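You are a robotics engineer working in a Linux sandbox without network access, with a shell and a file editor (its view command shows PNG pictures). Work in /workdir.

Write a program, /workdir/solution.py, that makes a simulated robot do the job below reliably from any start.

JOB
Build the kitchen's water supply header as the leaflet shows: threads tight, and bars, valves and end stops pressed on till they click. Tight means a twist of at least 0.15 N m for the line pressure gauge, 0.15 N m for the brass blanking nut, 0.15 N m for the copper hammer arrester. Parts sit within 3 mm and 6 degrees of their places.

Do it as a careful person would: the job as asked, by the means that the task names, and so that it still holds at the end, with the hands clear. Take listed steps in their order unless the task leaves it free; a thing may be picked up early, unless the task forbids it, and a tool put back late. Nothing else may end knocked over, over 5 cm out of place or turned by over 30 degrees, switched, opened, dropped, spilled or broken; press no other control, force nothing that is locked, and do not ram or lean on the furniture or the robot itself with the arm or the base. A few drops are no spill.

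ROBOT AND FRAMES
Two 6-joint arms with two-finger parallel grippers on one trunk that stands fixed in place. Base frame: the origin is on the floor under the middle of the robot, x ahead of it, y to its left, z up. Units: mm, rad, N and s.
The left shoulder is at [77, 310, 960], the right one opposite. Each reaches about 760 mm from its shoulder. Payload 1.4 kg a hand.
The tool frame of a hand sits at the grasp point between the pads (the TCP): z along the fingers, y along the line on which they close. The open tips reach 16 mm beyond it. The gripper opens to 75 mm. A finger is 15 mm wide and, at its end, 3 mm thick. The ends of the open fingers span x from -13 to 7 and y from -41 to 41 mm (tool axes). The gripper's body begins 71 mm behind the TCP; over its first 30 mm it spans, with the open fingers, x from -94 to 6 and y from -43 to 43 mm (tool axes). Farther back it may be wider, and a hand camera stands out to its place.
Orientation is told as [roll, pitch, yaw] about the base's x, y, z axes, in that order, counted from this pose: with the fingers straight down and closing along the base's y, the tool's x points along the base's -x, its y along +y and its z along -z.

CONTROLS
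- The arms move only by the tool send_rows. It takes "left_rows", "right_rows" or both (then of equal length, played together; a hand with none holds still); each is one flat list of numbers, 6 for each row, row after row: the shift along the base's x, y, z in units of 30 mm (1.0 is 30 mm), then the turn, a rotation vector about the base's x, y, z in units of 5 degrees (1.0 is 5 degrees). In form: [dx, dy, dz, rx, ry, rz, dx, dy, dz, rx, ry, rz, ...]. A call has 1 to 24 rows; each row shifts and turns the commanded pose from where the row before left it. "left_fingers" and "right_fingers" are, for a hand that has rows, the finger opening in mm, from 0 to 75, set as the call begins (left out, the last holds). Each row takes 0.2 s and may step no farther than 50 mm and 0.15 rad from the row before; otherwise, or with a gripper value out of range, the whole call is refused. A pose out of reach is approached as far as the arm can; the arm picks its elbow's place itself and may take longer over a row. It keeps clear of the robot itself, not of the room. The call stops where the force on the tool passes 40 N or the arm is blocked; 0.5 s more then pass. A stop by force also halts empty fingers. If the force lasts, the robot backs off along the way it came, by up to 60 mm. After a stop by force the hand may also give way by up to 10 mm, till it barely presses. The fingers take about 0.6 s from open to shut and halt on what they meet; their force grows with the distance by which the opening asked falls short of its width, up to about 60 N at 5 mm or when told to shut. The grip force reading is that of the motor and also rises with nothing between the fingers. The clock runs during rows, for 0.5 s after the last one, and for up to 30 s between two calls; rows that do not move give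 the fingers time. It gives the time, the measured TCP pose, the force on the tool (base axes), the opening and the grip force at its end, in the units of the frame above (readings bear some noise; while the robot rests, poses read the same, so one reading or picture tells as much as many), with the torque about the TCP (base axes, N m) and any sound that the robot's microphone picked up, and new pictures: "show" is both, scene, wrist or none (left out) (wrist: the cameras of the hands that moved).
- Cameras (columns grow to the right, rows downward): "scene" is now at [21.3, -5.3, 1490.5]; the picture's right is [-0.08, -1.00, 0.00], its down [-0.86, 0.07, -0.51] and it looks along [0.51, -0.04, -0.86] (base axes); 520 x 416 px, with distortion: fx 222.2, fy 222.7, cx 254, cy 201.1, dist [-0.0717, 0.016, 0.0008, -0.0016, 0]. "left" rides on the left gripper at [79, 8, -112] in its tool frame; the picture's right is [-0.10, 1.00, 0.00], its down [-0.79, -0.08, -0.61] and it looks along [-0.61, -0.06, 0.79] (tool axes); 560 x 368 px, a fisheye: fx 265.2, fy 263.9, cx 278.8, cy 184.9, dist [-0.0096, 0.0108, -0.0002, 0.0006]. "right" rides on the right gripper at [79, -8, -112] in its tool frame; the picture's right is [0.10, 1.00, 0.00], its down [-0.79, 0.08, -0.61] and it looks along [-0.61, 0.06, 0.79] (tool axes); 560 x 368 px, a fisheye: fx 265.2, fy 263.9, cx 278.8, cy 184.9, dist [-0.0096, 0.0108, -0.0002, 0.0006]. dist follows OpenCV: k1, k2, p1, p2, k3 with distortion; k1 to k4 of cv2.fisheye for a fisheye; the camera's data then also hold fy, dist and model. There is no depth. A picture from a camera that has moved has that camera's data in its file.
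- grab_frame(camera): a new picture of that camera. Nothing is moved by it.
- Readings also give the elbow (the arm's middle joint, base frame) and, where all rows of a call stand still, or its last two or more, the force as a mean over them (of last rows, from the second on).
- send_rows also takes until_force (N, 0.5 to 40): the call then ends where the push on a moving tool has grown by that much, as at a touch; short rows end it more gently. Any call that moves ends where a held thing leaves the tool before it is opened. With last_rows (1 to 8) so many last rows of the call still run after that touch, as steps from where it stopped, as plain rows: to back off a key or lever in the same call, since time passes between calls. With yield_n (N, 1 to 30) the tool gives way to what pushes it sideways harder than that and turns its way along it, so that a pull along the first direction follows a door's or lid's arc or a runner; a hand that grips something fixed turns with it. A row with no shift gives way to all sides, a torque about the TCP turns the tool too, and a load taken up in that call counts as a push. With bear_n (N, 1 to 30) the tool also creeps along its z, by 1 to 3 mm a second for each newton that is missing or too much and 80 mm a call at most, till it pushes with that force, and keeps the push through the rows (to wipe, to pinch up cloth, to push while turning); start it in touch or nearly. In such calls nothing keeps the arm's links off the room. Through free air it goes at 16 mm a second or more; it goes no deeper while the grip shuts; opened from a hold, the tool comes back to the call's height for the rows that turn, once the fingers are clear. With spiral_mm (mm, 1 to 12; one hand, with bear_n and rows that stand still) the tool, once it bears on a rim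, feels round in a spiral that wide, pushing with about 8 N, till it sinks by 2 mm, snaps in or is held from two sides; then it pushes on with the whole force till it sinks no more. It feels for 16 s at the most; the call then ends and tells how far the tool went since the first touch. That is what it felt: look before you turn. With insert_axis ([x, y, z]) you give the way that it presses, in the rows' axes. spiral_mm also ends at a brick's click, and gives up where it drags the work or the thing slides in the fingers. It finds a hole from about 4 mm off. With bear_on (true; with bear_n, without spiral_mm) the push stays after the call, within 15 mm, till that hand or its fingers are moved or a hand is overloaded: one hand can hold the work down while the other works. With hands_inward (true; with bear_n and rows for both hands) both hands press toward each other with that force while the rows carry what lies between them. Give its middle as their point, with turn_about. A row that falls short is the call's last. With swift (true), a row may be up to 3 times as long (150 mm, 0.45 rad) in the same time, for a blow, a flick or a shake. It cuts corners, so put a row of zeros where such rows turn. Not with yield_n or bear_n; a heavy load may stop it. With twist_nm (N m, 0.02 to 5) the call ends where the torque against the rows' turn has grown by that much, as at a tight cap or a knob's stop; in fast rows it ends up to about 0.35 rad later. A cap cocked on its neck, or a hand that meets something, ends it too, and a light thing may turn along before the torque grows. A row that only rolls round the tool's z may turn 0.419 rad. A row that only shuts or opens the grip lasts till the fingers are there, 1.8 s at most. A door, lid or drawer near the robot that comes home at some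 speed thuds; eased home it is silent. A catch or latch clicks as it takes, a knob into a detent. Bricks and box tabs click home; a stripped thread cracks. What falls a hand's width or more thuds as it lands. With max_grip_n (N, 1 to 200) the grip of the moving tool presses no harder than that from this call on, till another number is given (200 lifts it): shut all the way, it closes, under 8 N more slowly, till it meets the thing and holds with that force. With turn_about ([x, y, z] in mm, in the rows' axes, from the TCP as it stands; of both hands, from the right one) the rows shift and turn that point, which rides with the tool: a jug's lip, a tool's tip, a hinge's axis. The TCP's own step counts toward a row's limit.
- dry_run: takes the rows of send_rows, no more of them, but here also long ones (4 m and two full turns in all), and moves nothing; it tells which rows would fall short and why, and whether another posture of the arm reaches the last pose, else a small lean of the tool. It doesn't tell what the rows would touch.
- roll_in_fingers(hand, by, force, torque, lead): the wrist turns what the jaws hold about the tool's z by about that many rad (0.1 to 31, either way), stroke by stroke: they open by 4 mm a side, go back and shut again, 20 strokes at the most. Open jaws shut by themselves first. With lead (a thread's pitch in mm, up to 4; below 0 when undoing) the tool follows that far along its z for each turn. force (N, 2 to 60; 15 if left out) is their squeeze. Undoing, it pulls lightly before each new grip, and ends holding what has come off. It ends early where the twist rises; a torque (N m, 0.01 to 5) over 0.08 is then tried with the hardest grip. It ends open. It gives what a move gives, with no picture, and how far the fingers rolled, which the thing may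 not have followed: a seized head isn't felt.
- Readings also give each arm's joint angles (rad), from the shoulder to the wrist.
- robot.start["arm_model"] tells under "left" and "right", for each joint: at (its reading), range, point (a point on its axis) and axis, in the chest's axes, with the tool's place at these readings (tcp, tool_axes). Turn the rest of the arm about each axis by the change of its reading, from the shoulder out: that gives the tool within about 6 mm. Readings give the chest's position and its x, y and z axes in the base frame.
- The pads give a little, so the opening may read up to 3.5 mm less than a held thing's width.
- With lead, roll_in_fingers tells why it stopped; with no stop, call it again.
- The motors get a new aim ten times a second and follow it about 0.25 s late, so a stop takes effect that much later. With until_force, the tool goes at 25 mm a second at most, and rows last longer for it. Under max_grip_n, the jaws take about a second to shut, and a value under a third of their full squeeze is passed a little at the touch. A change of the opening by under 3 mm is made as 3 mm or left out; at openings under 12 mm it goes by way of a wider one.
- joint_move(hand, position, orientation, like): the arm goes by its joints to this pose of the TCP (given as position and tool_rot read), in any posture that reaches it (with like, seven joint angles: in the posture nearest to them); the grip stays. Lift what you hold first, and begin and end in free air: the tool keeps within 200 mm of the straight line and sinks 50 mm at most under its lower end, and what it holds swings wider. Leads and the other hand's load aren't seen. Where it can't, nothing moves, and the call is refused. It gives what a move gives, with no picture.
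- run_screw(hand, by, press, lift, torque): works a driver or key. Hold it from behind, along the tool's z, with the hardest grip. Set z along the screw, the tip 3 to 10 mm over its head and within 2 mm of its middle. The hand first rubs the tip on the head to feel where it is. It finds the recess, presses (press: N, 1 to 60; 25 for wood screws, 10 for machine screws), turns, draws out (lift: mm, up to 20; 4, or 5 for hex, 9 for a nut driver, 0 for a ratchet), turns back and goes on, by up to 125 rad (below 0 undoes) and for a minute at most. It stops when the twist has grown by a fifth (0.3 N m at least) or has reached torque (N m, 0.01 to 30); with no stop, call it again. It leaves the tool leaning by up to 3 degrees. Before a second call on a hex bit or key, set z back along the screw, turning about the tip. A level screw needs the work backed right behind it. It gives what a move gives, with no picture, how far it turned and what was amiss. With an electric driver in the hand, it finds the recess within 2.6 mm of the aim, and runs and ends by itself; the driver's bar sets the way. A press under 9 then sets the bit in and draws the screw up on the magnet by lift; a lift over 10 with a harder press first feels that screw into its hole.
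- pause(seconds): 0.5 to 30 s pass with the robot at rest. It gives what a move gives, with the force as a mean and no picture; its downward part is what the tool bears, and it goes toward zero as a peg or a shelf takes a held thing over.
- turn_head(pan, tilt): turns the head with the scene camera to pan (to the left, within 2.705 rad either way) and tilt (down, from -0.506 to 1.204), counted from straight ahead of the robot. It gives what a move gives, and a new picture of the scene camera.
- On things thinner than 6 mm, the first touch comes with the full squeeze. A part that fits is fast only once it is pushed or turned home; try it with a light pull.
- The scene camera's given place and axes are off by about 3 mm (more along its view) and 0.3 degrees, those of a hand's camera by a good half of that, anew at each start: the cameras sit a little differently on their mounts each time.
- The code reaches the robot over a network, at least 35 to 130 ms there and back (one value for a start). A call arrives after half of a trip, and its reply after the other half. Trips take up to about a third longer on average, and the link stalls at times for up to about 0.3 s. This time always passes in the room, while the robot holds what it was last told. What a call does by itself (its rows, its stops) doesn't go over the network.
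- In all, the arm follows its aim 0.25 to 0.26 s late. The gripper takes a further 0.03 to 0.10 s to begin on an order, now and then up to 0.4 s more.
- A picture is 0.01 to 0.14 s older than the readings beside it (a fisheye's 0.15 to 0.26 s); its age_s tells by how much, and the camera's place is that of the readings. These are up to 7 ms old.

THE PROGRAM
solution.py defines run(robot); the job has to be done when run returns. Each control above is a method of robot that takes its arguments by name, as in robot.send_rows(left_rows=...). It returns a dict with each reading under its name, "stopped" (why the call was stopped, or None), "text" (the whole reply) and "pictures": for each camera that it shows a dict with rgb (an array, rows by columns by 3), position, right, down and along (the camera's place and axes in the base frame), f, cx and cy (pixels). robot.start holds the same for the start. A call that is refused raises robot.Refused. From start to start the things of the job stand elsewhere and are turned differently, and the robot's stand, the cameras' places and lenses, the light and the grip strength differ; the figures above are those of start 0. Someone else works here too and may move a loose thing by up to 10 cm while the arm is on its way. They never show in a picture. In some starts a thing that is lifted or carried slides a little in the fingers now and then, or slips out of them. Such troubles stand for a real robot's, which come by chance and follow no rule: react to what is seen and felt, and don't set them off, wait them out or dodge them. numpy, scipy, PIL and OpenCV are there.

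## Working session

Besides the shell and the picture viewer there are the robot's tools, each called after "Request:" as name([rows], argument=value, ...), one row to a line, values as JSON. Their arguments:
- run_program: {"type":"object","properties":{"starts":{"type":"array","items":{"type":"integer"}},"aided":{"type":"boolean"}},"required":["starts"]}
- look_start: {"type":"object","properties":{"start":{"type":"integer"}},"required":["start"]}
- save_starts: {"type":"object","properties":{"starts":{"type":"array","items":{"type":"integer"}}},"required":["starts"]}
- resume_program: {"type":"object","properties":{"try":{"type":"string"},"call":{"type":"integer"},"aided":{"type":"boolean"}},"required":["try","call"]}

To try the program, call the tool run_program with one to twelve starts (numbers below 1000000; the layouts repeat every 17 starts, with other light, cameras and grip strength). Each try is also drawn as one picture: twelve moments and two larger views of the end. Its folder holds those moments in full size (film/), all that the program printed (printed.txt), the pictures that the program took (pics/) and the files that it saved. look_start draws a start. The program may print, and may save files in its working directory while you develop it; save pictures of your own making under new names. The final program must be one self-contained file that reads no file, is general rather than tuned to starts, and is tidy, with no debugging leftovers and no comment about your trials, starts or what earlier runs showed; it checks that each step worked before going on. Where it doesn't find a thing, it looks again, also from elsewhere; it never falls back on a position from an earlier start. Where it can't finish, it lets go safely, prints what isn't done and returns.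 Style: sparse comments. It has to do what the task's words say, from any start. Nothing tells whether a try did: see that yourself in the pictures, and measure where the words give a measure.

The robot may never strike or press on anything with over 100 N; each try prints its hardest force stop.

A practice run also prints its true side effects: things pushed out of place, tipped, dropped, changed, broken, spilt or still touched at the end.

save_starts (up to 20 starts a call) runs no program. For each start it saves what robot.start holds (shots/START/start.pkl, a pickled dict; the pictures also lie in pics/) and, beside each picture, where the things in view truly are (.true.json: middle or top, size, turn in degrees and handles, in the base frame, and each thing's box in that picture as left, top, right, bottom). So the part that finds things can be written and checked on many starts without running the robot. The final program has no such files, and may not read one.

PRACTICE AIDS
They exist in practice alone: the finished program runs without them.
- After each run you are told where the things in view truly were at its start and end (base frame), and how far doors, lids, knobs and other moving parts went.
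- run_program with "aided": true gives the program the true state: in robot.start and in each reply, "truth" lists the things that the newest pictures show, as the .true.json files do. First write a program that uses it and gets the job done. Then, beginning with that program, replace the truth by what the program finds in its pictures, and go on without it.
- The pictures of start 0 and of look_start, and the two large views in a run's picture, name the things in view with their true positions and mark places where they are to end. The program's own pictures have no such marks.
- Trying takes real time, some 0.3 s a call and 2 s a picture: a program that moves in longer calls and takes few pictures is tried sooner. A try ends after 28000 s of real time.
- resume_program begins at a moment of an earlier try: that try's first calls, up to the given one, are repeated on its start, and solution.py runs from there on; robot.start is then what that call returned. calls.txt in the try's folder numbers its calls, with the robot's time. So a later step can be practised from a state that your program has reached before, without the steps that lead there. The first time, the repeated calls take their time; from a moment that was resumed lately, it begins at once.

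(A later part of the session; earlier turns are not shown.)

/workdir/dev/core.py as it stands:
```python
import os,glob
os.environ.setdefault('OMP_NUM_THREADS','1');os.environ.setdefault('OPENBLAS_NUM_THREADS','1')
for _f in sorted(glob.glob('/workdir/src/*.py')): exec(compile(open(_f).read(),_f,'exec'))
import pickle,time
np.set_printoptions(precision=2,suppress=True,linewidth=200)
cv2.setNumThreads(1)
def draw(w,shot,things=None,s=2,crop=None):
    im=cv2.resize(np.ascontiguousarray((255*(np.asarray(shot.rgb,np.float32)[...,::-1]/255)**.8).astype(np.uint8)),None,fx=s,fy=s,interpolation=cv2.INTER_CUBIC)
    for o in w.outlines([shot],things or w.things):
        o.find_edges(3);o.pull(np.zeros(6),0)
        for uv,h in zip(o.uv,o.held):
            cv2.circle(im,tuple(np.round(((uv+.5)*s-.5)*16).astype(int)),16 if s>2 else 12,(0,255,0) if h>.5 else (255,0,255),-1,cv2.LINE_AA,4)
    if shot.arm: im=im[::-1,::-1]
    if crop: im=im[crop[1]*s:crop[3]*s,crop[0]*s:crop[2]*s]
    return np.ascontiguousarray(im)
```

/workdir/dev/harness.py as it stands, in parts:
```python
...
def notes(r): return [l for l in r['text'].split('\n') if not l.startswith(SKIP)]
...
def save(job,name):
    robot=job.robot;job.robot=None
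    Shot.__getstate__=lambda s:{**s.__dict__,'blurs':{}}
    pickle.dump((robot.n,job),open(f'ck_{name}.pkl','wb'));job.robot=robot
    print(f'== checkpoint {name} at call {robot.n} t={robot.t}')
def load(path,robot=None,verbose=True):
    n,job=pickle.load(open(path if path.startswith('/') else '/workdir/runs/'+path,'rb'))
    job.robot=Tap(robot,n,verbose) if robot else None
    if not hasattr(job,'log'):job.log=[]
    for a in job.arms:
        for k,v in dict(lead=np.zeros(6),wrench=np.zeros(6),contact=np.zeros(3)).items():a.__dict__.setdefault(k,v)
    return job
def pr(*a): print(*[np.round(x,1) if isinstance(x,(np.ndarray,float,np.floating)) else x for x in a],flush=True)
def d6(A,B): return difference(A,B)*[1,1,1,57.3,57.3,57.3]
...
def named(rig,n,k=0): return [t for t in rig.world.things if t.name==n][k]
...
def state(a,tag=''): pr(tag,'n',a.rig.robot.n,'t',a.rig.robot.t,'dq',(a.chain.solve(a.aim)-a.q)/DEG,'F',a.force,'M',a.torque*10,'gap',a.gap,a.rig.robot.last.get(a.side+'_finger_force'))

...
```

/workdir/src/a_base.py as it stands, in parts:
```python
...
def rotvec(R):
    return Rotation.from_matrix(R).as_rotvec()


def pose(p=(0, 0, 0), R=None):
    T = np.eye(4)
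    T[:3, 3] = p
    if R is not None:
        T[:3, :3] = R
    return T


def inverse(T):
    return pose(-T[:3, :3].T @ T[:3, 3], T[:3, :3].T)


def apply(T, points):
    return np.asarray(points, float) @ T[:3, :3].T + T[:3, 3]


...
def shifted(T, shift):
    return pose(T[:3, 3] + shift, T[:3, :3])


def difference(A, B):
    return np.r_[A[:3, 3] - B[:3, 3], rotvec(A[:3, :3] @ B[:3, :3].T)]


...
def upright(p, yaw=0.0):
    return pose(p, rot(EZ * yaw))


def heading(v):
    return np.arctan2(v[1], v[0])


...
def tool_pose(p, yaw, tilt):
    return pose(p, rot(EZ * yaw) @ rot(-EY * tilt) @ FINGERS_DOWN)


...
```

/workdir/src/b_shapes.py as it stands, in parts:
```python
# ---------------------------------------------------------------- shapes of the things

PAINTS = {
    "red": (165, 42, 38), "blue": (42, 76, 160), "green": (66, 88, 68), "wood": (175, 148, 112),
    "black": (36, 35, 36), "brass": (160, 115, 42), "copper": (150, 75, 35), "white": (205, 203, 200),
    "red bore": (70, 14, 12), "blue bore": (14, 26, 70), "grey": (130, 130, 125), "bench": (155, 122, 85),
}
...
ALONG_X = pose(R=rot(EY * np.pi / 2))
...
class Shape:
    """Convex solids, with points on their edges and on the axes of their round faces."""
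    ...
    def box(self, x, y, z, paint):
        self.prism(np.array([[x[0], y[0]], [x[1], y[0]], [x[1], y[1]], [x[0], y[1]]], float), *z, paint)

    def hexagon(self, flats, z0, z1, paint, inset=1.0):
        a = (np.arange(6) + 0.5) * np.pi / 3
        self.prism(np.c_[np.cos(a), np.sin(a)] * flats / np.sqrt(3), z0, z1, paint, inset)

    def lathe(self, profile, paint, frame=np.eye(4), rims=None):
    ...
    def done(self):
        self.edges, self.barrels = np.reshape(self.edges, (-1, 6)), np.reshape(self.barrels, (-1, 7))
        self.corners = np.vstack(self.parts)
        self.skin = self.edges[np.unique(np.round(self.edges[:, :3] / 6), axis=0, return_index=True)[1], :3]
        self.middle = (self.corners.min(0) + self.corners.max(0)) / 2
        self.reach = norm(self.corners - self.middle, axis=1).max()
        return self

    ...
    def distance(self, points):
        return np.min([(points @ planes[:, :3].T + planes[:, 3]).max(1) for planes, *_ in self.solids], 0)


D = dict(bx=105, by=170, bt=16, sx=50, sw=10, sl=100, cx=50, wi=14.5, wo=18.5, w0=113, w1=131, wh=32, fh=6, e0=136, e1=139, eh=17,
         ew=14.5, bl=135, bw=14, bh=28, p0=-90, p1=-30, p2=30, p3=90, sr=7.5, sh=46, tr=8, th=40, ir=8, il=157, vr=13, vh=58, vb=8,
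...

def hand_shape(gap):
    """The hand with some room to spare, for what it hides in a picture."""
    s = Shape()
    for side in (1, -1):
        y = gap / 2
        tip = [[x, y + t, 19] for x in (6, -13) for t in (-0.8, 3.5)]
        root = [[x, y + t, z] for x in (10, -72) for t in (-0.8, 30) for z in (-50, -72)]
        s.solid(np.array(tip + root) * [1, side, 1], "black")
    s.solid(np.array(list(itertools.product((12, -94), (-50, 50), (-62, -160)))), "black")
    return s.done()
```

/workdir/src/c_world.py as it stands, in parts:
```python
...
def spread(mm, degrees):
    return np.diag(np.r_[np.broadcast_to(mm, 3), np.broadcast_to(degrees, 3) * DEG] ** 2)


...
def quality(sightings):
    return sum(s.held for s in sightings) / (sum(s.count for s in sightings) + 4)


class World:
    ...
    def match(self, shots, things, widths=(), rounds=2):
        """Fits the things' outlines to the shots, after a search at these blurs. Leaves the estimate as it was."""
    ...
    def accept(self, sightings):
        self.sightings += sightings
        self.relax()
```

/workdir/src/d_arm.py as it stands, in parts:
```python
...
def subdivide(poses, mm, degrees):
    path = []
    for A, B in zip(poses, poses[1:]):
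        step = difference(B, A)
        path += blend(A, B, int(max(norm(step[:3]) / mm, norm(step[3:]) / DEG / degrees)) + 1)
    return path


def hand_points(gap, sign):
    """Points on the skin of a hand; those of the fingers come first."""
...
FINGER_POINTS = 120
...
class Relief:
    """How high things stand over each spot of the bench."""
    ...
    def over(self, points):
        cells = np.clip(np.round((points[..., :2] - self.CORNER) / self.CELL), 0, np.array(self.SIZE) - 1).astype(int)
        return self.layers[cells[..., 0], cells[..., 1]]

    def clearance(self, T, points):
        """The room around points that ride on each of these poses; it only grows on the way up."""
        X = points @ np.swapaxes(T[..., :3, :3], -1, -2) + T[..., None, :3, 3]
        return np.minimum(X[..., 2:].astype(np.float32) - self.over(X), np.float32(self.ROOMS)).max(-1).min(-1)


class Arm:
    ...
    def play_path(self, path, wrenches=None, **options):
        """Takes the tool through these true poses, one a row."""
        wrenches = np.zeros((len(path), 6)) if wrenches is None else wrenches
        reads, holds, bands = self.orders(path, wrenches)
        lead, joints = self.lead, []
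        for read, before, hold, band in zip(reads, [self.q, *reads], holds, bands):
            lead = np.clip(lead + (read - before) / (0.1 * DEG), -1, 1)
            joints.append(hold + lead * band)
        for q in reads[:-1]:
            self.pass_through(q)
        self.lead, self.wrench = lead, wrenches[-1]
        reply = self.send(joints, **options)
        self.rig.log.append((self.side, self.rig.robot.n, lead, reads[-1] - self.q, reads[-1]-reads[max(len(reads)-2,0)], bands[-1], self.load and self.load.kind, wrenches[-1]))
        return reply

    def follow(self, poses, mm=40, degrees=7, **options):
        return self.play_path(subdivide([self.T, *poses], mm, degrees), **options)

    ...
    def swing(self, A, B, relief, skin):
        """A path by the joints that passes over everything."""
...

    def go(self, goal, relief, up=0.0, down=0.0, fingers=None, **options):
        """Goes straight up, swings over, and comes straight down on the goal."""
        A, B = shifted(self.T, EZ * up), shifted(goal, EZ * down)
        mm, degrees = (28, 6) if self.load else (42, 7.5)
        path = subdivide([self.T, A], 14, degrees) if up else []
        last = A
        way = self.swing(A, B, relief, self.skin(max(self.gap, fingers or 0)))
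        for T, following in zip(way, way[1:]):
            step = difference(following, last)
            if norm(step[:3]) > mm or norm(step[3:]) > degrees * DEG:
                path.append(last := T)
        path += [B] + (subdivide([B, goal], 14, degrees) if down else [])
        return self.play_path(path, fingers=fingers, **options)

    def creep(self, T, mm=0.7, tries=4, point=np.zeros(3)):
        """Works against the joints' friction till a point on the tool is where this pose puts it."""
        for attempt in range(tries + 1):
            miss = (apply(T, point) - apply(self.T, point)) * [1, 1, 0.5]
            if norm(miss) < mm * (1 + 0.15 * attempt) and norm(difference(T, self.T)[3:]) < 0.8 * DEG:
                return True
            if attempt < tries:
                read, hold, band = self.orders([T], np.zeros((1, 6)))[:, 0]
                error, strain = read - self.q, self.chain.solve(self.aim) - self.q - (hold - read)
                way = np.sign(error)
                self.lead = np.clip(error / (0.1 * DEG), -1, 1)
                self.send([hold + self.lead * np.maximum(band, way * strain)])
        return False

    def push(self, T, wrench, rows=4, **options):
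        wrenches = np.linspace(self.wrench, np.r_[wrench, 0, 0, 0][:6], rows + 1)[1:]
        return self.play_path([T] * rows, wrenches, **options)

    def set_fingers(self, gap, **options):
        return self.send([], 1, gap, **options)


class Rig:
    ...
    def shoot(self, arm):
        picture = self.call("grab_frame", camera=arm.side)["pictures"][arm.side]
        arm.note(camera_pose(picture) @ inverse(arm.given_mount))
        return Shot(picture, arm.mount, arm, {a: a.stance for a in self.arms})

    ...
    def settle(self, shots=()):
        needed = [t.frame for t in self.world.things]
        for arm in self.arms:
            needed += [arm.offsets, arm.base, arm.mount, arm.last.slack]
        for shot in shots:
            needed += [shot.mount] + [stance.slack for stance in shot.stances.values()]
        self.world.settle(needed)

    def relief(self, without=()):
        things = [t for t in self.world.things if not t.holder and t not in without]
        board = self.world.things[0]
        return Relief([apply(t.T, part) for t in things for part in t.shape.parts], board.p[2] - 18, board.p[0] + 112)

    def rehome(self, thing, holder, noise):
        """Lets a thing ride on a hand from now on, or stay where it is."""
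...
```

View /workdir/start0/pics/000_scene.png

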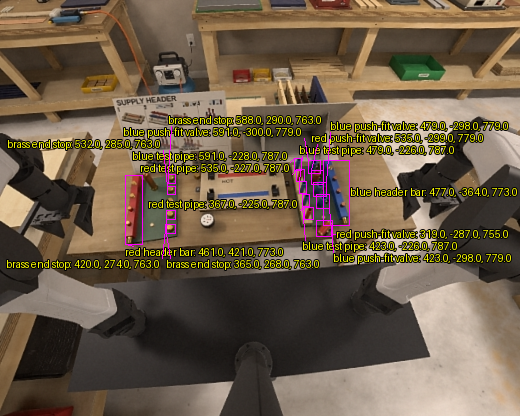

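```bash
cd /workdir; ls v pics runs/011_start3 runs/011_start3/* | head -120; cat runs/011_start3/printed.txt; python3 -c "
import sys;sys.path.insert(0,'dev')
from harness import *
rig=load('011_start3/ck_bar1.pkl')
for t in rig.world.things: pr(t.name,t.p,rotvec(t.T[:3,:3])/DEG)
for a in rig.arms: pr(a.chain.low/DEG,a.chain.high/DEG,a.offsets.value/DEG); print(a.chain.points,a.chain.axes,a.chain.tool)
"
```

```text
runs/011_start3/calls.pkl
runs/011_start3/calls.txt
runs/011_start3/ck_bar1.pkl
runs/011_start3/film.png
runs/011_start3/ov_084_left.png
runs/011_start3/ov_084_right.png
runs/011_start3/ov_091_left.png
runs/011_start3/ov_091_right.png
runs/011_start3/printed.txt
runs/011_start3/solution.py

pics:

runs/011_start3:
calls.pkl
calls.txt
ck_bar1.pkl
film
film.png
ov_084_left.png
ov_084_right.png
ov_091_left.png
ov_091_right.png
pics
printed.txt
solution.py

runs/011_start3/film:
00_62s.png
01_68s.png
02_74s.png
03_82s.png
04_89s.png
05_94s.png
06_94s.png
07_101s.png
08_108s.png
09_114s.png
10_120s.png
11_122s.png

runs/011_start3/pics:
096_right.json
096_right.png
103_left.json
103_left.png
104_right.json
104_right.png
112_left.json
112_left.png
113_right.json
113_right.png

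v:
a.png
b.png
m0.png
m1.png
m2.png
8 n 78 t 108.1 dq [ 0.1  2.4  2.   2.6  0.4 -0.1] F [-0.5 -0.6  8.5] M [-0.2  0.6  0.3] gap 14.9 55.8
[ 0.6 -1.1  3.3 -0.2  0.1  0. ]
12 n 79 t 109.5 dq [ 0.2  4.   2.7  6.3  0.5 -0.1] F [ 0.3  0.4 11.9] M [-0.4  1.8 -0.3] gap 14.9 55.5
[ 0.8 -1.2  3.2 -0.3 -0.1 -0. ]
16 n 80 t 110.9 dq [ 0.1  5.5  3.8  8.9  0.5 -0.1] F [-2.1  1.8 13.8] M [-1.1 -0.2  0.2] gap 14.9 56.3
[-0.1 -0.6  2.7 -0.1  0.1 -0. ]
20 n 81 t 112.3 dq [ 0.1  7.   4.8 12.2  0.6 -0.1] F [ 0.1  1.1 16.6] M [-0.9 -0.5  0.1] gap 14.9 55.9
[ 0.  -0.9  2.1 -0.2  0.1 -0. ]
  #82  ['heard: snap']
24 n 82 t 113.7 dq [ 0.3  8.6  5.2 15.7  0.8 -0. ] F [ 2.7 -1.  21.8] M [-0.1  1.1 -0.2] gap 14.9 55.9
[-2.  -0.  -0.4 -0.1  0.3 -0.2]
  seen red bar changed [ 0.5 -0.1 -0.3  0.1  0.8 -0.1] q 65 off [-0.8  0.2  1.5  0.   0.8 -0. ]
0 n 85 t 117.0 dq [ 0.2 -1.5 -0.9 -3.4  0.  -0.3] F [ 7.9 -2.3 -5.8] M [-0.2  0.5 -0.3] gap 14.9 55.9
[ 1.2 -1.1  5.3 -0.4 -0.2  0.2]
pull n 86 t 118.2 dq [ 0.1 -1.9 -1.7 -5.3 -0.2 -0.2] F [-7.4  5.4 -2.8] M [-1.2  2.  -0.9] gap 14.9 55.2
[ 0.7 -0.5  3.4 -0.3 -0.2  0.2]
neutral n 87 t 119.3 dq [ 0.1  0.9 -0.3  0.5 -0.  -0.2] F [0.9 0.7 2.9] M [ 0.1  2.5 -1.5] gap 14.9 55.7
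[ 0.8 -0.8  3.2 -0.4 -0.3  0.2]
open n 88 t 120.3 dq [ 0.1  0.9 -0.8  0.7  0.1 -0.2] F [0.4 0.2 0.9] M [ 0.3  0.3 -0.1] gap 35.9 0.0
[-2.1  1.  -2.7  0.2  0.3 -0. ]
  seen red bar changed [-1.4  0.6 -1.7  0.5  0.8 -0.3] q 70 off [-0.6 -0.1  1.6  0.1  0.5 -0.1]
== checkpoint bar1 at call 91 t=122.2
board [537.9  -0.4 758. ] [-0.   0.1 -0. ]
red pipe [ 373.5 -212.8  750.6] [  0.1   0.  -92. ]
red pipe [ 541.4 -219.9  749.9] [  0.1   0.  -92. ]
blue pipe [ 429.4 -215.3  750.5] [  0.1  -0.1 -92. ]
blue pipe [ 597.1 -222.3  749.9] [  0.   0. -92.]
blue pipe [ 485.4 -217.6  750.4] [  0.2  -0.1 -92. ]
red bar [587.4  -0.5 766.3] [ -0.3   0.5 -90.1]
red valve [ 370.8 -278.5  750.1] [ -0.    0.  -91.9]
stop [369.3 206.4 750.1] [ -0.1  -0.  -86. ]
red valve [ 538.5 -285.8  749.9] [ -0.   -0.2 -91.8]
stop [536.9 219.2 749.9] [ -0.   0. -86.]
blue bar [ 489.4 -355.6  750.1] [-0.1  0.3 -2.5]
blue valve [ 426.7 -280.9  750. ] [  0.1  -0.  -91.7]
stop [425.1 210.8 750. ] [ -0.    0.1 -86. ]
blue valve [ 594.5 -288.1  749.7] [  0.1  -0.2 -91.4]
stop [592.7 223.4 750. ] [ -0.1  -0.  -86. ]
blue valve [ 482.8 -283.3  749.9] [  0.2  -0.2 -91.9]
rack [ 482.9 -216.4  749.4] [ 0.  -0.1 -2.5]
left tray [474.7 286.9 750.1] [-0.   0.   4.4]
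right tray [ 481.6 -285.2  750.3] [ 0.2 -0.  -2.4]
stop [481.  215.  749.9] [ 0.1  0.  -0. ]
gauge [514.5 472.2 740. ] [-0.   0.  50.2]
nut [412.2  87.2 739.9] [ 0.   0.  28.1]
arrester [559.6 291.2 749.8] [  0.   -0.  -24.4]
[-148.  -88.    2.  -88.    2. -118.] [173. 118. 175.  88. 178. 118.] [-0.2  0.6 -0.4  1.8 -1.  -3.4]
[[ 60.   300.1  919.  ]
 [ 80.04 300.1  959.9 ]
 [343.99 300.1  959.9 ]
 [403.99 300.1  714.92]
 [443.52 300.1  640.94]
 [403.99 300.1  605.61]] [[ 0.  0. -1.]
 [ 0.  1.  0.]
 [ 0.  1. -0.]
 [ 0.  1. -0.]
 [ 1. -0. -0.]
 [ 0. -0.  1.]] [[ -1.     0.     0.   360.02]
 [  0.     1.     0.   300.1 ]
 [  0.     0.    -1.   474.67]
 [  0.     0.     0.     1.  ]]
[-148.  -88.    2.  -88.    2. -118.] [173. 118. 175.  88. 178. 118.] [ 0.2 -0.4 -0.6 -2.3  0.  -3.8]
[[  60.   -299.9   919.  ]
 [  80.01 -299.9   959.9 ]
 [ 343.96 -299.9   959.87]
 [ 404.02 -299.9   714.9 ]
 [ 443.51 -299.9   640.83]
 [ 404.02 -299.9   605.59]] [[ 0.  0.  1.]
 [ 0.  1.  0.]
 [ 0.  1.  0.]
 [ 0.  1.  0.]
 [-1.  0.  0.]
 [-0. -0. -1.]] [[  -1.      0.      0.    360.01]
 [   0.      1.      0.   -299.9 ]
 [   0.      0.     -1.    474.58]
 [   0.      0.      0.      1.  ]]
```

View /workdir/runs/011_start3/ov_091_right.png

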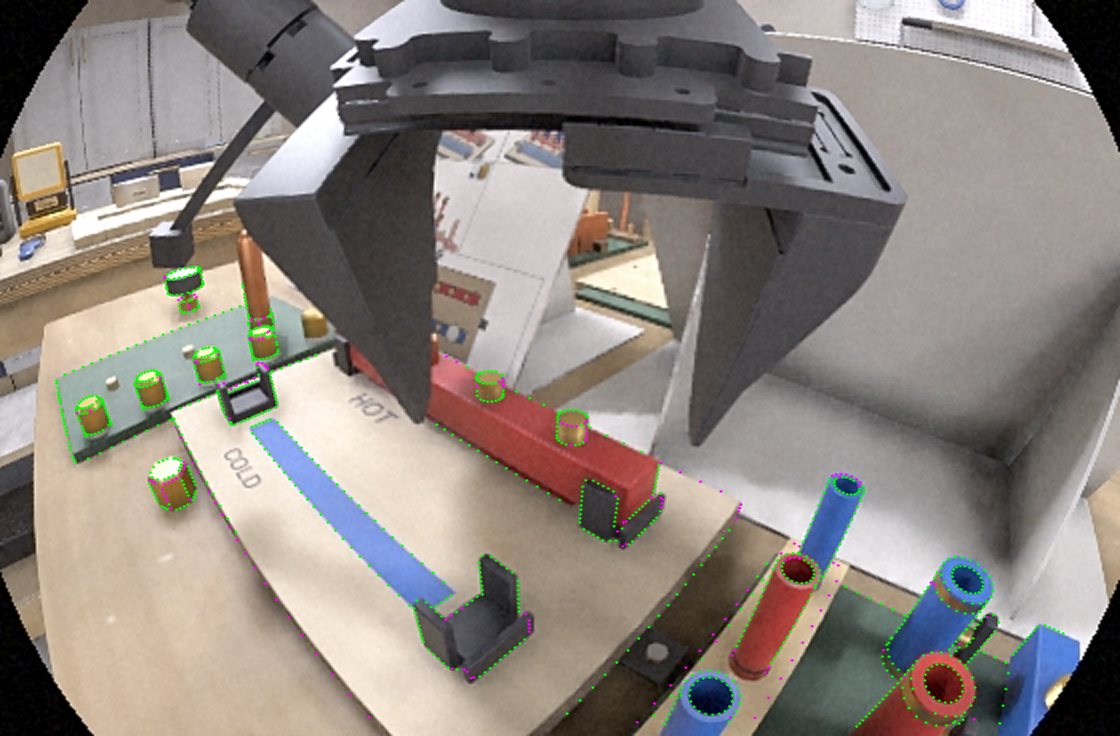

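View /workdir/runs/011_start3/film.png

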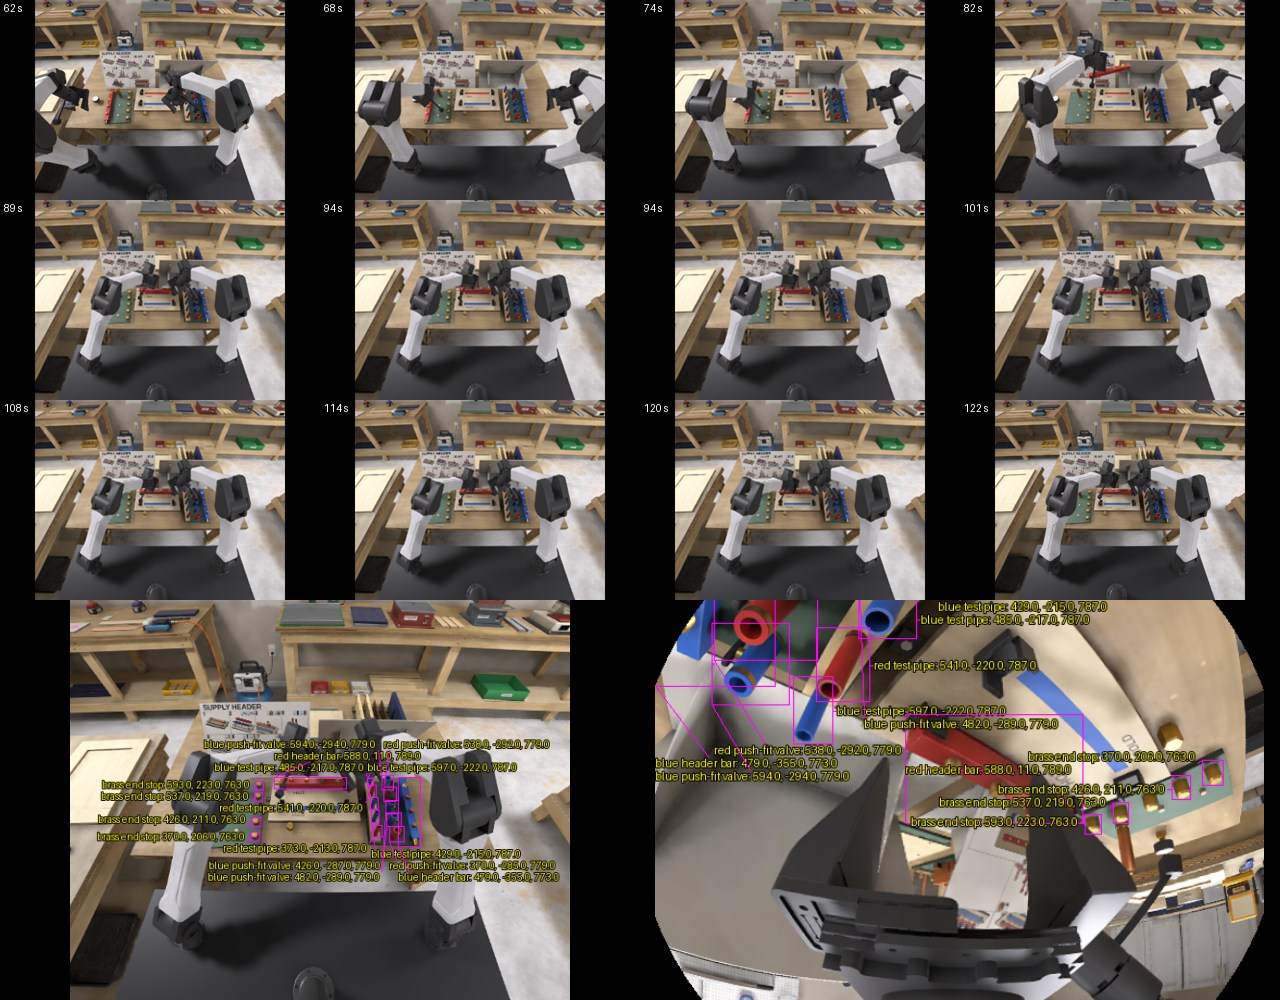

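```bash
cd /workdir; cat > src/b_shapes.py.new <<'EOF'
def board_shape():
    s = Shape()
    s.box((-105, 105), (-170, 170), (-16.5, 0), "wood")
    for x, paint in ((ROW, "red"), (-ROW, "blue")):
        s.box((x - 10, x + 10), (-100, 100), (0, 0.2), paint)
        for end in (1, -1):
            for wall in (1, -1):
                s.box((x + wall * 14.8, x + wall * 18.8), (end * 112.6, end * 130.2), (0, 29.8), "black")
            s.box((x - 14.8, x + 14.8), (end * 112.6, end * 135.3), (0, 7), "black")
            s.box((x - 15.6, x + 15.6), (end * 135.3, end * 139), (0, 14), "black")
    return s.done()


def bar_shape(paint):
    s = Shape()
    s.box((-134.5, 134.5), (-13.4, 13.4), (0, 27.8), paint)
    s.lathe([(-156.5, 7.1), (-134.5, 7.1)], "brass", shifted(ALONG_X, EZ * 13.9))
    for x, fitting in zip(PORTS, FITTINGS[paint]):
        if fitting == "valve":
            s.lathe([(27.8, 7.7), (44.3, 7.7), (45.8, 6.2)], "copper", pose(EX * x), rims=(0, 2))
        else:
            s.lathe([(27.8, 7.5), (39.2, 7.5)], "brass", pose(EX * x))
    return s.done()


def valve_shape(paint):
    s = Shape()
    s.lathe([(0, 13), (58, 13)], paint)
    s.lathe([(1.5, 13.1), (6, 13.1)], "brass", rims=(1,))
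    s.lathe([(52, 13.1), (56.5, 13.1)], "brass", rims=(0,))
    s.lathe([(-0.1, 7.7), (0, 7.7)], paint + " bore", rims=(0,))
    s.lathe([(58, 7.7), (58.1, 7.7)], paint + " bore", rims=(1,))
    s.lathe([(12, 3.5), (18.5, 3.5)], "brass", shifted(ALONG_X, EZ * 29), rims=())
    s.box((18.5, 24.8), (-3, 3), (13.6, 44.3), "black")
    return s.done()


def pipe_shape(paint):
    s = Shape()
    s.lathe([(0, 7.8), (75, 7.8)], paint)
    s.lathe([(-0.1, 5.6), (0, 5.6)], paint + " bore", rims=(0,))
    s.lathe([(75, 5.6), (75.1, 5.6)], paint + " bore", rims=(1,))
    return s.done()


def stop_shape():
    s = Shape()
    s.lathe([(0, 12.5), (4, 12.5)], "grey", rims=(0,))
    s.lathe([(4, 12.3), (22.8, 12.3), (26, 9.5)], "brass")
    return s.done()


def nut_shape():
    s = Shape()
    s.hexagon(25.1, 0, 21, "brass")
    s.hexagon(25.1, 21, 23, "brass", inset=0.85)
    return s.done()


def gauge_shape():
    s = Shape()
    s.hexagon(25, 0, 14, "brass")
    s.lathe([(14, 5), (27.8, 5)], "brass", rims=())
    s.lathe([(27.8, 24.6), (48.1, 24.6)], "black")
    s.lathe([(48.1, 22.2), (48.3, 22.2)], "white", rims=(1,))
    return s.done()


def arrester_shape():
    s = Shape()
    s.hexagon(25, 0, 15, "brass")
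    dome = [(90.1 + 12.2 * np.sin(a), 12.2 * np.cos(a)) for a in np.radians([0, 25, 50, 75])]
    s.lathe([(15, 12.2)] + dome, "copper", rims=(0,))
    s.balls.append((EZ * 90.1, 12.2))
    return s.done()


def tray_shape():
    s = Shape()
    s.box((-140, 140), (-90, 90), (-10, 0), "green")
    return s.done()


def rack_shape():
    s = Shape()
    s.box((-132.2, 132.2), (-15.3, 15.3), (0, 20), "wood")
    return s.done()


EOF
python3 - <<'EOF'
s=open('/workdir/src/b_shapes.py').read()
a=s.index('D = dict(bx'); b=s.index('def hand_shape')
open('/workdir/dev/shapes_D_old.txt','w').write(s)
s=s[:a]+open('/workdir/src/b_shapes.py.new').read()+s[b:]
s=s.replace('''# ---------------------------------------------------------------- shapes of the things

''','''# ---------------------------------------------------------------- shapes of the things

ROW = 50
PORTS = (-90, -30, 30, 90)
FITTINGS = {"red": ("valve", "valve", "nut", "arrester"), "blue": ("valve", "valve", "valve", "gauge")}
''')
open('/workdir/src/b_shapes.py','w').write(s)
EOF
rm src/b_shapes.py.new
cat > src/e_plan.py <<'EOF'
# ---------------------------------------------------------------- choosing grasps

PINCH = np.array([-1, 0, 8.0])
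YAWS = np.arange(36) * 10 * DEG
TILTS = np.arange(5, 76, 5) * DEG
ROLLED = (np.arange(36)[:, None] + np.arange(36)) % 36
WIDTHS = dict(bar=15.4, nut=25.1, gauge=49.2, arrester=24.4, valve=26, pipe=15.6, stop=24.6)
HEIGHTS = dict(nut=(15, 18), gauge=(39, 43), arrester=(45, 62, 80), valve=(40, 46, 52), pipe=(52, 60, 68), stop=(16, 20))
THREADED = ("nut", "gauge", "arrester")


def pinch_points(thing):
    """Where the pads may take a thing, and what speaks against each place."""
    if thing.kind == "bar":
        return [((x, 0, 42), 0) for x in PORTS[1:3] if FITTINGS[thing.colour][PORTS.index(x)] == "valve"]
    return [((0, 0, z), 0.25 * i * i) for i, z in enumerate(HEIGHTS[thing.kind])]


class Grasps:
    """The ways to hold a thing, by place on it, tilt of the hand and yaw, with a cost for each."""

    def __init__(self, thing):
        points = pinch_points(thing)
        self.thing, self.width = thing, WIDTHS[thing.kind]
        self.poses = np.array([[[tool_pose(p, yaw, tilt) @ pose(-PINCH) for yaw in YAWS] for tilt in TILTS] for p, _ in points])
        self.base = np.array([cost for _, cost in points])[:, None, None] + 0.4 * TILTS[:, None] ** 2 + 0 * YAWS
        self.standing = self.own(EZ)

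    def own(self, up):
        """Rules out the grasps in which the hand meets the thing itself, when it comes from this side."""
        skin = self.thing.shape.skin
        skin = np.vstack([skin - up * way for way in (0, 8, 16, 30, 50)])
        hand = hand_shape(self.width + 7)
        room = [hand.distance(apply(inverse(G), skin)).min() for G in self.poses.reshape(-1, 4, 4)]
        return np.where(np.reshape(room, self.base.shape) > 1.5, self.base, np.inf)

    def around(self, arm, T, relief, rise=50):
        """What speaks against each grasp of a thing at this pose, from the reach and the room there."""
        tools = T @ self.poses
        raised = tools.copy()
        raised[..., 2, 3] += rise
        ease = np.minimum(arm.ease(tools), arm.ease(raised) + 2)
        room = np.zeros(ease.shape)
        near = ease > 1
        if near.any():
            room[near] = relief.clearance(tools[near], hand_points(self.width + 14, arm.sign), HAND_SPARE)
        with np.errstate(divide="ignore"):
            return (5 / np.maximum(ease - 1, 0)) ** 2 + (3.5 / np.maximum(room - 1, 0)) ** 2
EOF
cat > /tmp/t.py <<'EOF'
import sys;sys.path.insert(0,'/workdir/dev')
from harness import *
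import core
core.HAND_SPARE=None
Relief.c0=Relief.clearance;Relief.clearance=lambda s,T,p,x=None:s.c0(T,p)
rig=load('011_start3/ck_bar1.pkl')
for n in ('blue bar','nut','gauge','arrester','red valve','red pipe','stop'):
    t=named(rig,n);t0=time.time();g=Grasps(t);t1=time.time();R=rig.relief([t]);t2=time.time()
    c=[g.around(a,t.T,R) for a in rig.arms]
    pr(n,t1-t0,t2-t1,time.time()-t2,np.isfinite(g.standing).mean((1,2)),[(x+g.standing).min() for x in c])
    if 'valve' in n:
        for k in range(3):
            for i in (2,6,8,10):print(k,round(TILTS[i]/DEG),''.join('#' if np.isfinite(x) else '.' for x in g.standing[k,i]))
EOF
python3 /tmp/t.py
```

```text
blue bar 0.4 0.1 0.0 [0.9 0.9] [np.float64(inf), np.float64(0.056633691871188094)]
nut 0.1 0.0 0.0 [0.5 0.5] [np.float64(2.7457160142003847), np.float64(2.6965502494519367)]
gauge 0.2 0.0 0.0 [1. 1.] [np.float64(0.09729927647314772), np.float64(inf)]
arrester 0.2 0.0 0.0 [1. 1. 1.] [np.float64(0.11434076078454306), np.float64(inf)]
red valve 0.3 0.0 0.0 [0.5 0.5 0.7] [np.float64(0.9478943546170626), np.float64(0.1867789767918843)]
0 15 ####.........###########........####
0 35 ####.........#########..........####
0 45 ####..........########..........####
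0 55 ####..........########..........####
1 15 ####........############........####
1 35 ####.........###########........####
1 45 ####.........##########........#####
1 55 #####........##########........#####
2 15 ####........#############......#####
2 35 ######.....##############......#####
2 45 ######.....##############......#####
2 55 ######.....##############......#####
red pipe 0.2 0.0 0.0 [1. 1. 1.] [np.float64(0.3077707045611805), np.float64(0.08355937952046114)]
stop 0.1 0.0 0.0 [1. 1.] [np.float64(0.4168128284398691), np.float64(0.7262531330682653)]
```

```bash
cd /workdir; cat > src/e_plan.py <<'EOF'
# ---------------------------------------------------------------- choosing grasps

PINCH = np.array([-1, 0, 8.0])
YAWS = np.arange(36) * 10 * DEG
TILTS = np.arange(5, 76, 5) * DEG
TURNED = (np.arange(36)[:, None] + np.arange(36)) % 36
WIDTHS = dict(bar=15.4, nut=25.1, gauge=49.2, arrester=24.4, valve=26, pipe=15.6, stop=24.6)
HEIGHTS = dict(nut=(15, 18), gauge=(39, 43), arrester=(45, 62, 80), valve=(40, 46, 52), pipe=(52, 60, 68), stop=(16, 20))
THREADED = ("nut", "gauge", "arrester")


def pinch_points(thing):
    """Where the pads may take a thing, and what speaks against each place."""
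    if thing.kind == "bar":
        return [((PORTS[i], 0, 42), 0) for i in (1, 2) if FITTINGS[thing.colour][i] == "valve"]
    return [((0, 0, z), 0.25 * i * i) for i, z in enumerate(HEIGHTS[thing.kind])]


def over_stroke(costs, steps):
    """The worst cost on a clockwise stroke of so many yaw steps."""
    return costs[..., (np.arange(36)[:, None] - np.arange(steps + 1)) % 36].max(-1)


def best(costs):
    return np.unravel_index(costs.argmin(), costs.shape)


class Grasps:
    """The ways to hold a thing, by place on it, tilt of the hand and yaw, with a cost for each."""

    def __init__(self, thing):
        points = pinch_points(thing)
        self.skin, self.width = thing.shape.skin, WIDTHS[thing.kind]
        self.poses = np.array([[[tool_pose(p, yaw, tilt) @ pose(-PINCH) for yaw in YAWS] for tilt in TILTS] for p, _ in points])
        self.base = np.array([cost for _, cost in points])[:, None, None] + 0.4 * TILTS[:, None] ** 2 + 0 * YAWS
        self.standing = self.own(EZ)

    def own(self, up):
        """Rules out the grasps in which the hand meets the thing itself when it comes from this side."""
        skin = np.vstack([self.skin - up * way for way in (0, 8, 16, 30, 50)])
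        hand = hand_shape(self.width + 7)
        room = np.reshape([hand.distance(apply(inverse(G), skin)).min() for G in self.poses.reshape(-1, 4, 4)], self.base.shape)
        return np.where(room > 1.5, self.base + 3 * np.maximum(2.5 - room, 0), np.inf)

    def around(self, arm, T, relief):
        """What speaks against each grasp of a thing at this pose, from the reach and the room there."""
        tools = T @ self.poses
        ease = np.minimum(arm.ease(tools), arm.ease(pose(EZ * 50) @ tools) + 2)
        room = np.zeros(ease.shape)
        room[ease > 1] = relief.clearance(tools[ease > 1], hand_points(self.width + 14, arm.sign))
        with np.errstate(divide="ignore"):
            return (5 / np.maximum(ease - 1, 0)) ** 2 + (3.5 / np.maximum(room - 1, 0)) ** 2


class Leg:
    """One trip of a thing in one hand; it ends at the thing's place or at a spot on the way."""

    def __init__(self, cost, arm, grasp, end, final):
        self.cost, self.arm, self.grasp, self.end, self.final = cost, arm, grasp, end, final


def first_leg(arms, thing, grasps, goal, relief, spots):
    own = grasps.standing if thing.T[2, 2] > 0.97 else grasps.own(thing.T[2, :3])
    taking = np.array([own + grasps.around(arm, thing.T, relief) for arm in arms])
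    at_goal = np.array([grasps.around(arm, goal, relief) for arm in arms])
    if thing.kind in THREADED:
        at_goal = over_stroke(at_goal, 6)
    spins = thing.kind not in ("bar", "valve")
    fitting = at_goal.min(-1, keepdims=True) if spins else at_goal
    a, h, t, i = best(taking + fitting)
    spin = YAWS[at_goal[a, h, t].argmin() - i] if spins else 0
    legs = [Leg((taking + fitting).min(), arms[a], grasps.poses[h, t, i], goal @ upright(0, spin), True)]
    for spot in spots if thing.kind != "bar" and legs[0].cost > 3 else ():
        there = np.array([grasps.around(arm, upright(spot), relief) for arm in arms])[..., TURNED]
        coming = taking[..., None, :] + there
        leaving = ((grasps.standing + fitting)[..., None, :] + there).min((0, 1, 2, 4))
        costs = coming + np.minimum(leaving, 200)[:, None] + 2
        a, h, t, j, i = best(costs)
        legs.append(Leg(costs.min(), arms[a], grasps.poses[h, t, i], upright(spot, YAWS[j]), False))
    return min(legs, key=lambda leg: leg.cost)
EOF
cat > /tmp/t.py <<'EOF'
import sys;sys.path.insert(0,'/workdir/dev')
from harness import *
rig=load('011_start3/ck_bar1.pkl');w=rig.world;board=w.things[0]
def yt(T): return round(heading(-T[:3,0]+T[:3,2])/DEG),round(np.arccos(-T[2,2])/DEG)
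for dx,dy in ((0,0),(57,55)):
  rig=load('011_start3/ck_bar1.pkl');w=rig.world;board=w.things[0]
  for t in w.things: t.frame.value=shifted(t.frame.value,[dx,dy,0])
  named(rig,'red bar').frame.value=board.T@upright([50,0,8],-np.pi/2)
  bar={c:board.T@upright([x,0,8],-np.pi/2) for c,x in(('red',50),('blue',-50))}
  port=lambda c,i,z,yaw=-np.pi/2:bar[c]@upright([PORTS[i],0,z],yaw)
  jobs=[('blue bar',0,bar['blue']),('nut',0,port('red',2,28)),('gauge',0,port('blue',3,28))]
  V=[('red',0,0),('red',1,1),('blue',0,0),('blue',1,1),('blue',2,2)]
  jobs+=[(c+' valve',k,port(c,i,28)) for c,i,k in V]+[('arrester',0,port('red',3,28))]
  jobs+=[(c+' pipe',k,port(c,i,28+38)) for c,i,k in V]+[('stop',k,port(c,i,28+38+57)) for k,(c,i,_) in enumerate(V)]
  G={}
  for n,k,goal in jobs:
    t=named(rig,n,k);g=G.get(t.kind) or G.setdefault(t.kind,Grasps(t))
    for _ in range(3):
        t0=time.time();R=rig.relief([t])
        spots=[s for s in apply(board.T,[[x,y,-18] for x in(-150,-190) for y in range(-120,121,40)]) if R.over(s+RING*10)[:,-1].max()<s[2]+2]
        L=first_leg(rig.arms,t,g,goal,R,spots)
        pr(n,k,L.arm.side,L.final,L.cost,'h',apply(L.grasp,PINCH),'from',yt(t.T@L.grasp),'to',yt(L.end@L.grasp),L.end[:3,3],time.time()-t0)
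        t.frame.value=L.end
        if L.final:break
EOF
python3 /tmp/t.py
```

```text
blue bar 0 right True 0.3 h [30.  0. 42.] from (68, 25) to (-20, 25) [487.9  -0.4 766.1] 0.1
nut 0 right True 3.2 h [ 0.  0. 18.] from (-2, 50) to (60, 50) [588.  -30.4 793.9] 0.5
gauge 0 left True 0.4 h [ 0.  0. 39.] from (-20, 40) to (-10, 40) [487.9 -90.4 794.1] 0.1
red valve 0 right True 2.6 h [ 0.  0. 40.] from (78, 65) to (-10, 65) [588.   89.6 793.9] 0.1
red valve 1 right True 0.9 h [ 0.  0. 40.] from (78, 60) to (-10, 60) [588.   29.6 793.9] 0.1
blue valve 0 right True 0.8 h [ 0.  0. 40.] from (88, 45) to (0, 45) [488.   89.6 794. ] 0.1
blue valve 1 right True 0.7 h [ 0.  0. 40.] from (69, 50) to (-20, 50) [488.   29.6 794. ] 0.1
blue valve 2 right True 0.7 h [ 0.  0. 40.] from (88, 25) to (0, 25) [488.  -30.4 794.1] 0.1
arrester 0 left True 2.0 h [ 0.  0. 80.] from (-54, 55) to (-10, 55) [587.9 -90.4 794. ] 0.1
red pipe 0 left True 0.4 h [ 0.  0. 52.] from (-42, 45) to (-20, 45) [588.   89.6 831.9] 0.1
red pipe 1 right True 0.5 h [ 0.  0. 52.] from (68, 50) to (30, 50) [588.   29.6 831.9] 0.1
blue pipe 0 right True 0.4 h [ 0.  0. 52.] from (78, 45) to (40, 45) [488.   89.7 832. ] 0.1
blue pipe 1 right True 0.3 h [ 0.  0. 52.] from (18, 40) to (50, 40) [488.   29.7 832. ] 0.1
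blue pipe 2 right True 0.3 h [ 0.  0. 52.] from (58, 30) to (30, 30) [488.  -30.3 832.1] 0.1
stop 0 left True 1.0 h [ 0.  0. 20.] from (54, 45) to (-50, 45) [588.1  89.7 888.9] 0.0
stop 1 left True 1.1 h [ 0.  0. 20.] from (34, 50) to (-60, 50) [588.1  29.7 888.9] 0.0
stop 2 left True 0.8 h [ 0.  0. 20.] from (-96, 20) to (0, 20) [488.1  89.7 889. ] 0.1
stop 3 left True 0.8 h [ 0.  0. 20.] from (-6, 30) to (0, 30) [488.1  29.7 889. ] 0.0
stop 4 left True 0.9 h [ 0.  0. 20.] from (-80, 35) to (-40, 35) [488.1 -30.3 889.1] 0.1
blue bar 0 right True 0.6 h [30.  0. 42.] from (68, 55) to (-20, 55) [544.9  54.6 766.1] 0.0
nut 0 left False 204.0 h [ 0.  0. 18.] from (-2, 25) to (-40, 25) [404.9 -25.4 740.3] 0.4
nut 0 right False 202.7 h [ 0.  0. 18.] from (-40, 5) to (120, 5) [404.9 -65.4 740.3] 0.4
nut 0 right False 202.7 h [ 0.  0. 18.] from (120, 5) to (120, 5) [404.9 -65.4 740.3] 0.5
gauge 0 left True 0.4 h [ 0.  0. 39.] from (20, 45) to (-10, 45) [544.9 -35.4 794.1] 0.0
red valve 0 right False 2.7 h [ 0.  0. 40.] from (88, 15) to (40, 15) [404.9  14.6 740.3] 0.5
red valve 0 left True 0.5 h [ 0.  0. 40.] from (20, 40) to (-20, 40) [645.  144.6 793.9] 0.1
red valve 1 right False 3.2 h [ 0.  0. 46.] from (38, 30) to (-10, 30) [404.9  14.6 740.3] 0.5
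red valve 1 left True 0.5 h [ 0.  0. 40.] from (30, 45) to (-10, 45) [645.   84.6 793.9] 0.1
blue valve 0 right True 1.3 h [ 0.  0. 40.] from (88, 65) to (0, 65) [545.  144.6 794. ] 0.1
blue valve 1 right True 2.6 h [ 0.  0. 52.] from (69, 70) to (-20, 70) [545.   84.6 794. ] 0.1
blue valve 2 right True 0.9 h [ 0.  0. 40.] from (88, 45) to (0, 45) [545.   24.6 794.1] 0.1
arrester 0 left False 3.4 h [ 0.  0. 45.] from (6, 30) to (-20, 30) [444.9  14.6 740.2] 0.5
arrester 0 right True 1.2 h [ 0.  0. 62.] from (-10, 55) to (50, 55) [644.9 -35.4 794. ] 0.1
red pipe 0 left True 0.4 h [ 0.  0. 52.] from (-42, 45) to (-20, 45) [645.  144.6 831.9] 0.1
red pipe 1 right True 1.4 h [ 0.  0. 60.] from (68, 65) to (30, 65) [645.   84.6 831.9] 0.1
blue pipe 0 left True 0.4 h [ 0.  0. 52.] from (-42, 45) to (0, 45) [545.  144.7 832. ] 0.1
blue pipe 1 right True 0.5 h [ 0.  0. 52.] from (18, 50) to (40, 50) [545.   84.7 832. ] 0.1
blue pipe 2 right True 0.4 h [ 0.  0. 52.] from (48, 45) to (40, 45) [545.   24.7 832.1] 0.1
stop 0 left True 1.1 h [ 0.  0. 20.] from (64, 55) to (-50, 55) [645.1 144.7 888.9] 0.0
stop 1 left True 1.4 h [ 0.  0. 20.] from (34, 50) to (-20, 50) [645.1  84.7 888.9] 0.0
stop 2 left True 0.9 h [ 0.  0. 20.] from (-76, 35) to (-60, 35) [545.1 144.7 889. ] 0.0
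stop 3 left True 1.0 h [ 0.  0. 20.] from (-6, 40) to (-70, 40) [545.1  84.7 889. ] 0.0
stop 4 left True 0.9 h [ 0.  0. 20.] from (-40, 35) to (-30, 35) [545.1  24.7 889.1] 0.0
```

```bash
cd /workdir; python3 - <<'EOF'
s=open('src/d_arm.py').read()
a=s.index('    def go(self, goal'); b=s.index('    def creep(')
s=s[:a]+'''    def rise(self, T, relief, skin):
        """How far straight above this pose the tool is clear of what stands around."""
        heights = np.arange(0, 121, 6.0)
        poses = np.array([shifted(T, EZ * h) for h in heights])
        enough = (relief.clearance(poses, skin) >= 16) | (self.ease(pose(EZ * 6) @ poses) < 0) | (heights == heights[-1])
        return heights[enough.argmax()]

    def go(self, goal, relief, fingers=None):
        """Goes straight up, swings over, and comes straight down on the goal."""
        skin = self.skin(self.gap if fingers is None else fingers)
        up, down = self.rise(self.T, relief, self.skin()), self.rise(goal, relief, skin)
        A, B = shifted(self.T, EZ * up), shifted(goal, EZ * down)
        mm, degrees = (28, 6) if self.load else (42, 7.5)
        if up:
            self.follow([A], mm=12)
        path, last = [], A
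        way = self.swing(A, B, relief, skin)
        for T, following in zip(way, way[1:]):
            step = difference(following, last)
            if norm(step[:3]) > mm or norm(step[3:]) > degrees * DEG:
                path.append(last := T)
        path += [B] + ([B] + subdivide([B, goal], 12, degrees) if down else [])
        return self.play_path(path, fingers=fingers, rest=1)

'''+s[b:]
s=s.replace('''        self.rig.log.append((self.side, self.rig.robot.n, lead, reads[-1] - self.q, reads[-1]-reads[max(len(reads)-2,0)], bands[-1], self.load and self.load.kind, wrenches[-1]))
        return reply
''','''        self.rig.log.append((self.side, self.rig.robot.n, lead, reads[-1] - self.q, reads[-1]-reads[max(len(reads)-2,0)], bands[-1], self.load and self.load.kind, wrenches[-1]))
        return reply
''')
open('src/d_arm.py','w').write(s)
EOF
cat > src/f_work.py <<'EOF'
# ---------------------------------------------------------------- handling

class Hands(Rig):
    def home(self, arm):
        goal = tool_pose((330, arm.sign * 430, 950), 0, 15 * DEG)
        if norm(arm.T[:3, 3] - goal[:3, 3]) > 30:
            arm.go(goal, self.relief())

    def look(self, arm, thing=None, widths=()):
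        """Takes a picture and learns from it; tells how well this thing matched."""
        shot, world = self.shoot(arm), self.world
        first = world.match([shot], [thing], widths) if widths else []
        if quality(first) > 0.4:
            world.accept(first)
        others = [t for t in world.things if not (widths and t is thing) and norm(t.p - arm.T[:3, 3]) < 250 + t.shape.reach]
        seen = world.match([shot], others)
        world.accept([s for s in seen if s.held > 0.35 * s.count])
        self.settle()
        self.shown(shot)
        return quality([s for s in first + seen if s.thing is thing])

    def shown(self, shot):
        pass

    def spots(self, relief):
        spots = apply(self.world.things[0].T, [[x, y, -18] for x in (-150, -190) for y in range(-120, 121, 40)])
        return [s for s in spots if relief.over(s + RING * 10)[:, -1].max() < s[2] + 2]

    def grasps(self, thing):
        known = self.__dict__.setdefault("known_grasps", {})
        return known.get(thing.name) or known.setdefault(thing.name, Grasps(thing))

    def plan(self, thing, goal):
        relief = self.relief([thing])
        return first_leg(self.arms, thing, self.grasps(thing), goal, relief, self.spots(relief))

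    def opening(self, arm, thing, T):
        """The finger gap that leaves the most room around a thing."""
        relief, width = self.relief([thing]), WIDTHS[thing.kind]
        spares = np.array([10, 14, 18, 24, 30])
        room = [min(spare / 2, relief.clearance(T, hand_points(width + spare, arm.sign)[:FINGER_POINTS]) + 2) for spare in spares]
        return min(75, width + spares[np.argmax(room + spares / 100)])

    def take(self, arm, thing, grasp):
        self.home(self.left if arm is self.right else self.right)
        relief, gap = self.relief(), self.opening(arm, thing, thing.T @ grasp)
        above = max(25, arm.rise(thing.T @ grasp, relief, arm.skin(gap)))
        arm.go(shifted(thing.T @ grasp, EZ * above), relief, gap)
        seen = self.look(arm, thing)
        arm.follow([thing.T @ grasp], mm=12, rest=1)
        arm.creep(thing.T @ grasp, 1.2, point=PINCH)
        arm.set_fingers(0)
        self.rehome(thing, arm, spread(1, 1.5))
        return seen

    def release(self, arm, noise=(0.7, 1)):
        thing, T = arm.load, arm.T
        self.rehome(thing, None, spread(*noise))
        arm.wrench = np.zeros(6)
        arm.set_fingers(self.opening(arm, thing, T))
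        relief = self.relief()
        arm.follow([shifted(T, EZ * max(25, arm.rise(T, relief, arm.skin())))], mm=12, rest=1)
EOF
cat >> dev/harness.py <<'EOF'

def hands(path,robot=None,cls=None):
    rig=load(path,robot);rig.__class__=cls or Hands;rig.__dict__.pop('known_grasps',None)
    return rig
def _shown(s,shot): cv2.imwrite(f'ov_{s.robot.n:03d}_{shot.arm.side}.png',draw(s.world,shot))
Hands.shown=_shown
def yt(T): return round(heading(-T[:3,0]+T[:3,2])/DEG),round(np.arccos(-T[2,2])/DEG)
def leg(L,t): pr('LEG',t.name,L.arm.side,L.final,L.cost,'h',apply(L.grasp,PINCH),'from',yt(t.T@L.grasp),'to',yt(L.end@L.grasp),L.end[:3,3])
def seen(rig,a,t,goal=None,noise=(1,1.5)):
    rig.rehome(t,t.holder,spread(*noise));f0=t.frame.value;q=rig.look(a,t,(3,1.5))
    pr('  seen',t.name,'changed',d6(t.frame.value,f0),'q',round(float(q)*100),'off',None if goal is None else d6(t.T,goal))
EOF
cat > solution.py <<'EOF'
import sys; sys.path.insert(0,'/workdir/dev')
from harness import *
def run(robot):
    rig=hands('011_start3/ck_bar1.pkl',robot);w=rig.world;board=w.things[0]
    rig.home(rig.left)
    t=named(rig,'blue bar');goal=board.T@upright([-50,0,8],-np.pi/2)
    L=rig.plan(t,goal);leg(L,t);a=L.arm
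    pr('seen',rig.take(a,t,L.grasp));state(a,'shut');a.contact=PINCH
    at=lambda h:shifted(goal,EZ*h)@inverse(t.frame.value)
    a.go(at(34),rig.relief());state(a,'over');pr(d6(t.T,goal))
    seen(rig,a,t,goal)
    a.creep(at(26),point=apply(t.frame.value,[0,0,0]));pr(d6(t.T,goal))
    seen(rig,a,t,goal,(.3,.3))
    a.creep(at(25),point=apply(t.frame.value,[0,0,0]));pr(d6(t.T,goal))
    a.follow([at(12),at(0)],mm=3,rest=1);state(a,'0');pr(d6(t.T,goal))
    a.push(at(0),[0,0,-4]);state(a,'4N');pr(d6(t.T,goal))
    seen(rig,a,t,goal,(.5,2))
    save(rig,'down')
    if d6(t.T,goal)[2]>5:return
    for F in (12,16,20,24,28):
        r=a.push(at(0),[0,0,-F],rows=3,rest=1);state(a,F);pr(d6(t.T,goal))
        if notes(r):break
    a.push(at(0),[0,0,-3.3],rows=6);state(a,'neutral');pr(d6(t.T,goal))
    rig.release(a);seen(rig,a,t,goal)
    save(rig,'bars')
    t=named(rig,'nut');goal=named(rig,'red bar').T@upright([30,0,28])
    L=rig.plan(t,goal);leg(L,t);a=L.arm;goal=L.end
    pr('seen',rig.take(a,t,L.grasp));state(a,'shut');a.contact=PINCH
    a.go(at(20),rig.relief());state(a,'over');pr(d6(t.T,goal))
    seen(rig,a,t,goal)
    a.creep(at(14),point=apply(t.frame.value,[0,0,0]));pr(d6(t.T,goal))
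    save(rig,'nutover')
    a.follow([at(6)],mm=2,rest=1);state(a,'6');pr(d6(t.T,goal))
    a.push(at(8),[0,0,-4]);state(a,'4N');pr(d6(t.T,goal))
    seen(rig,a,t,goal)
    save(rig,'nuton')
EOF
```

```text
(no output)
```

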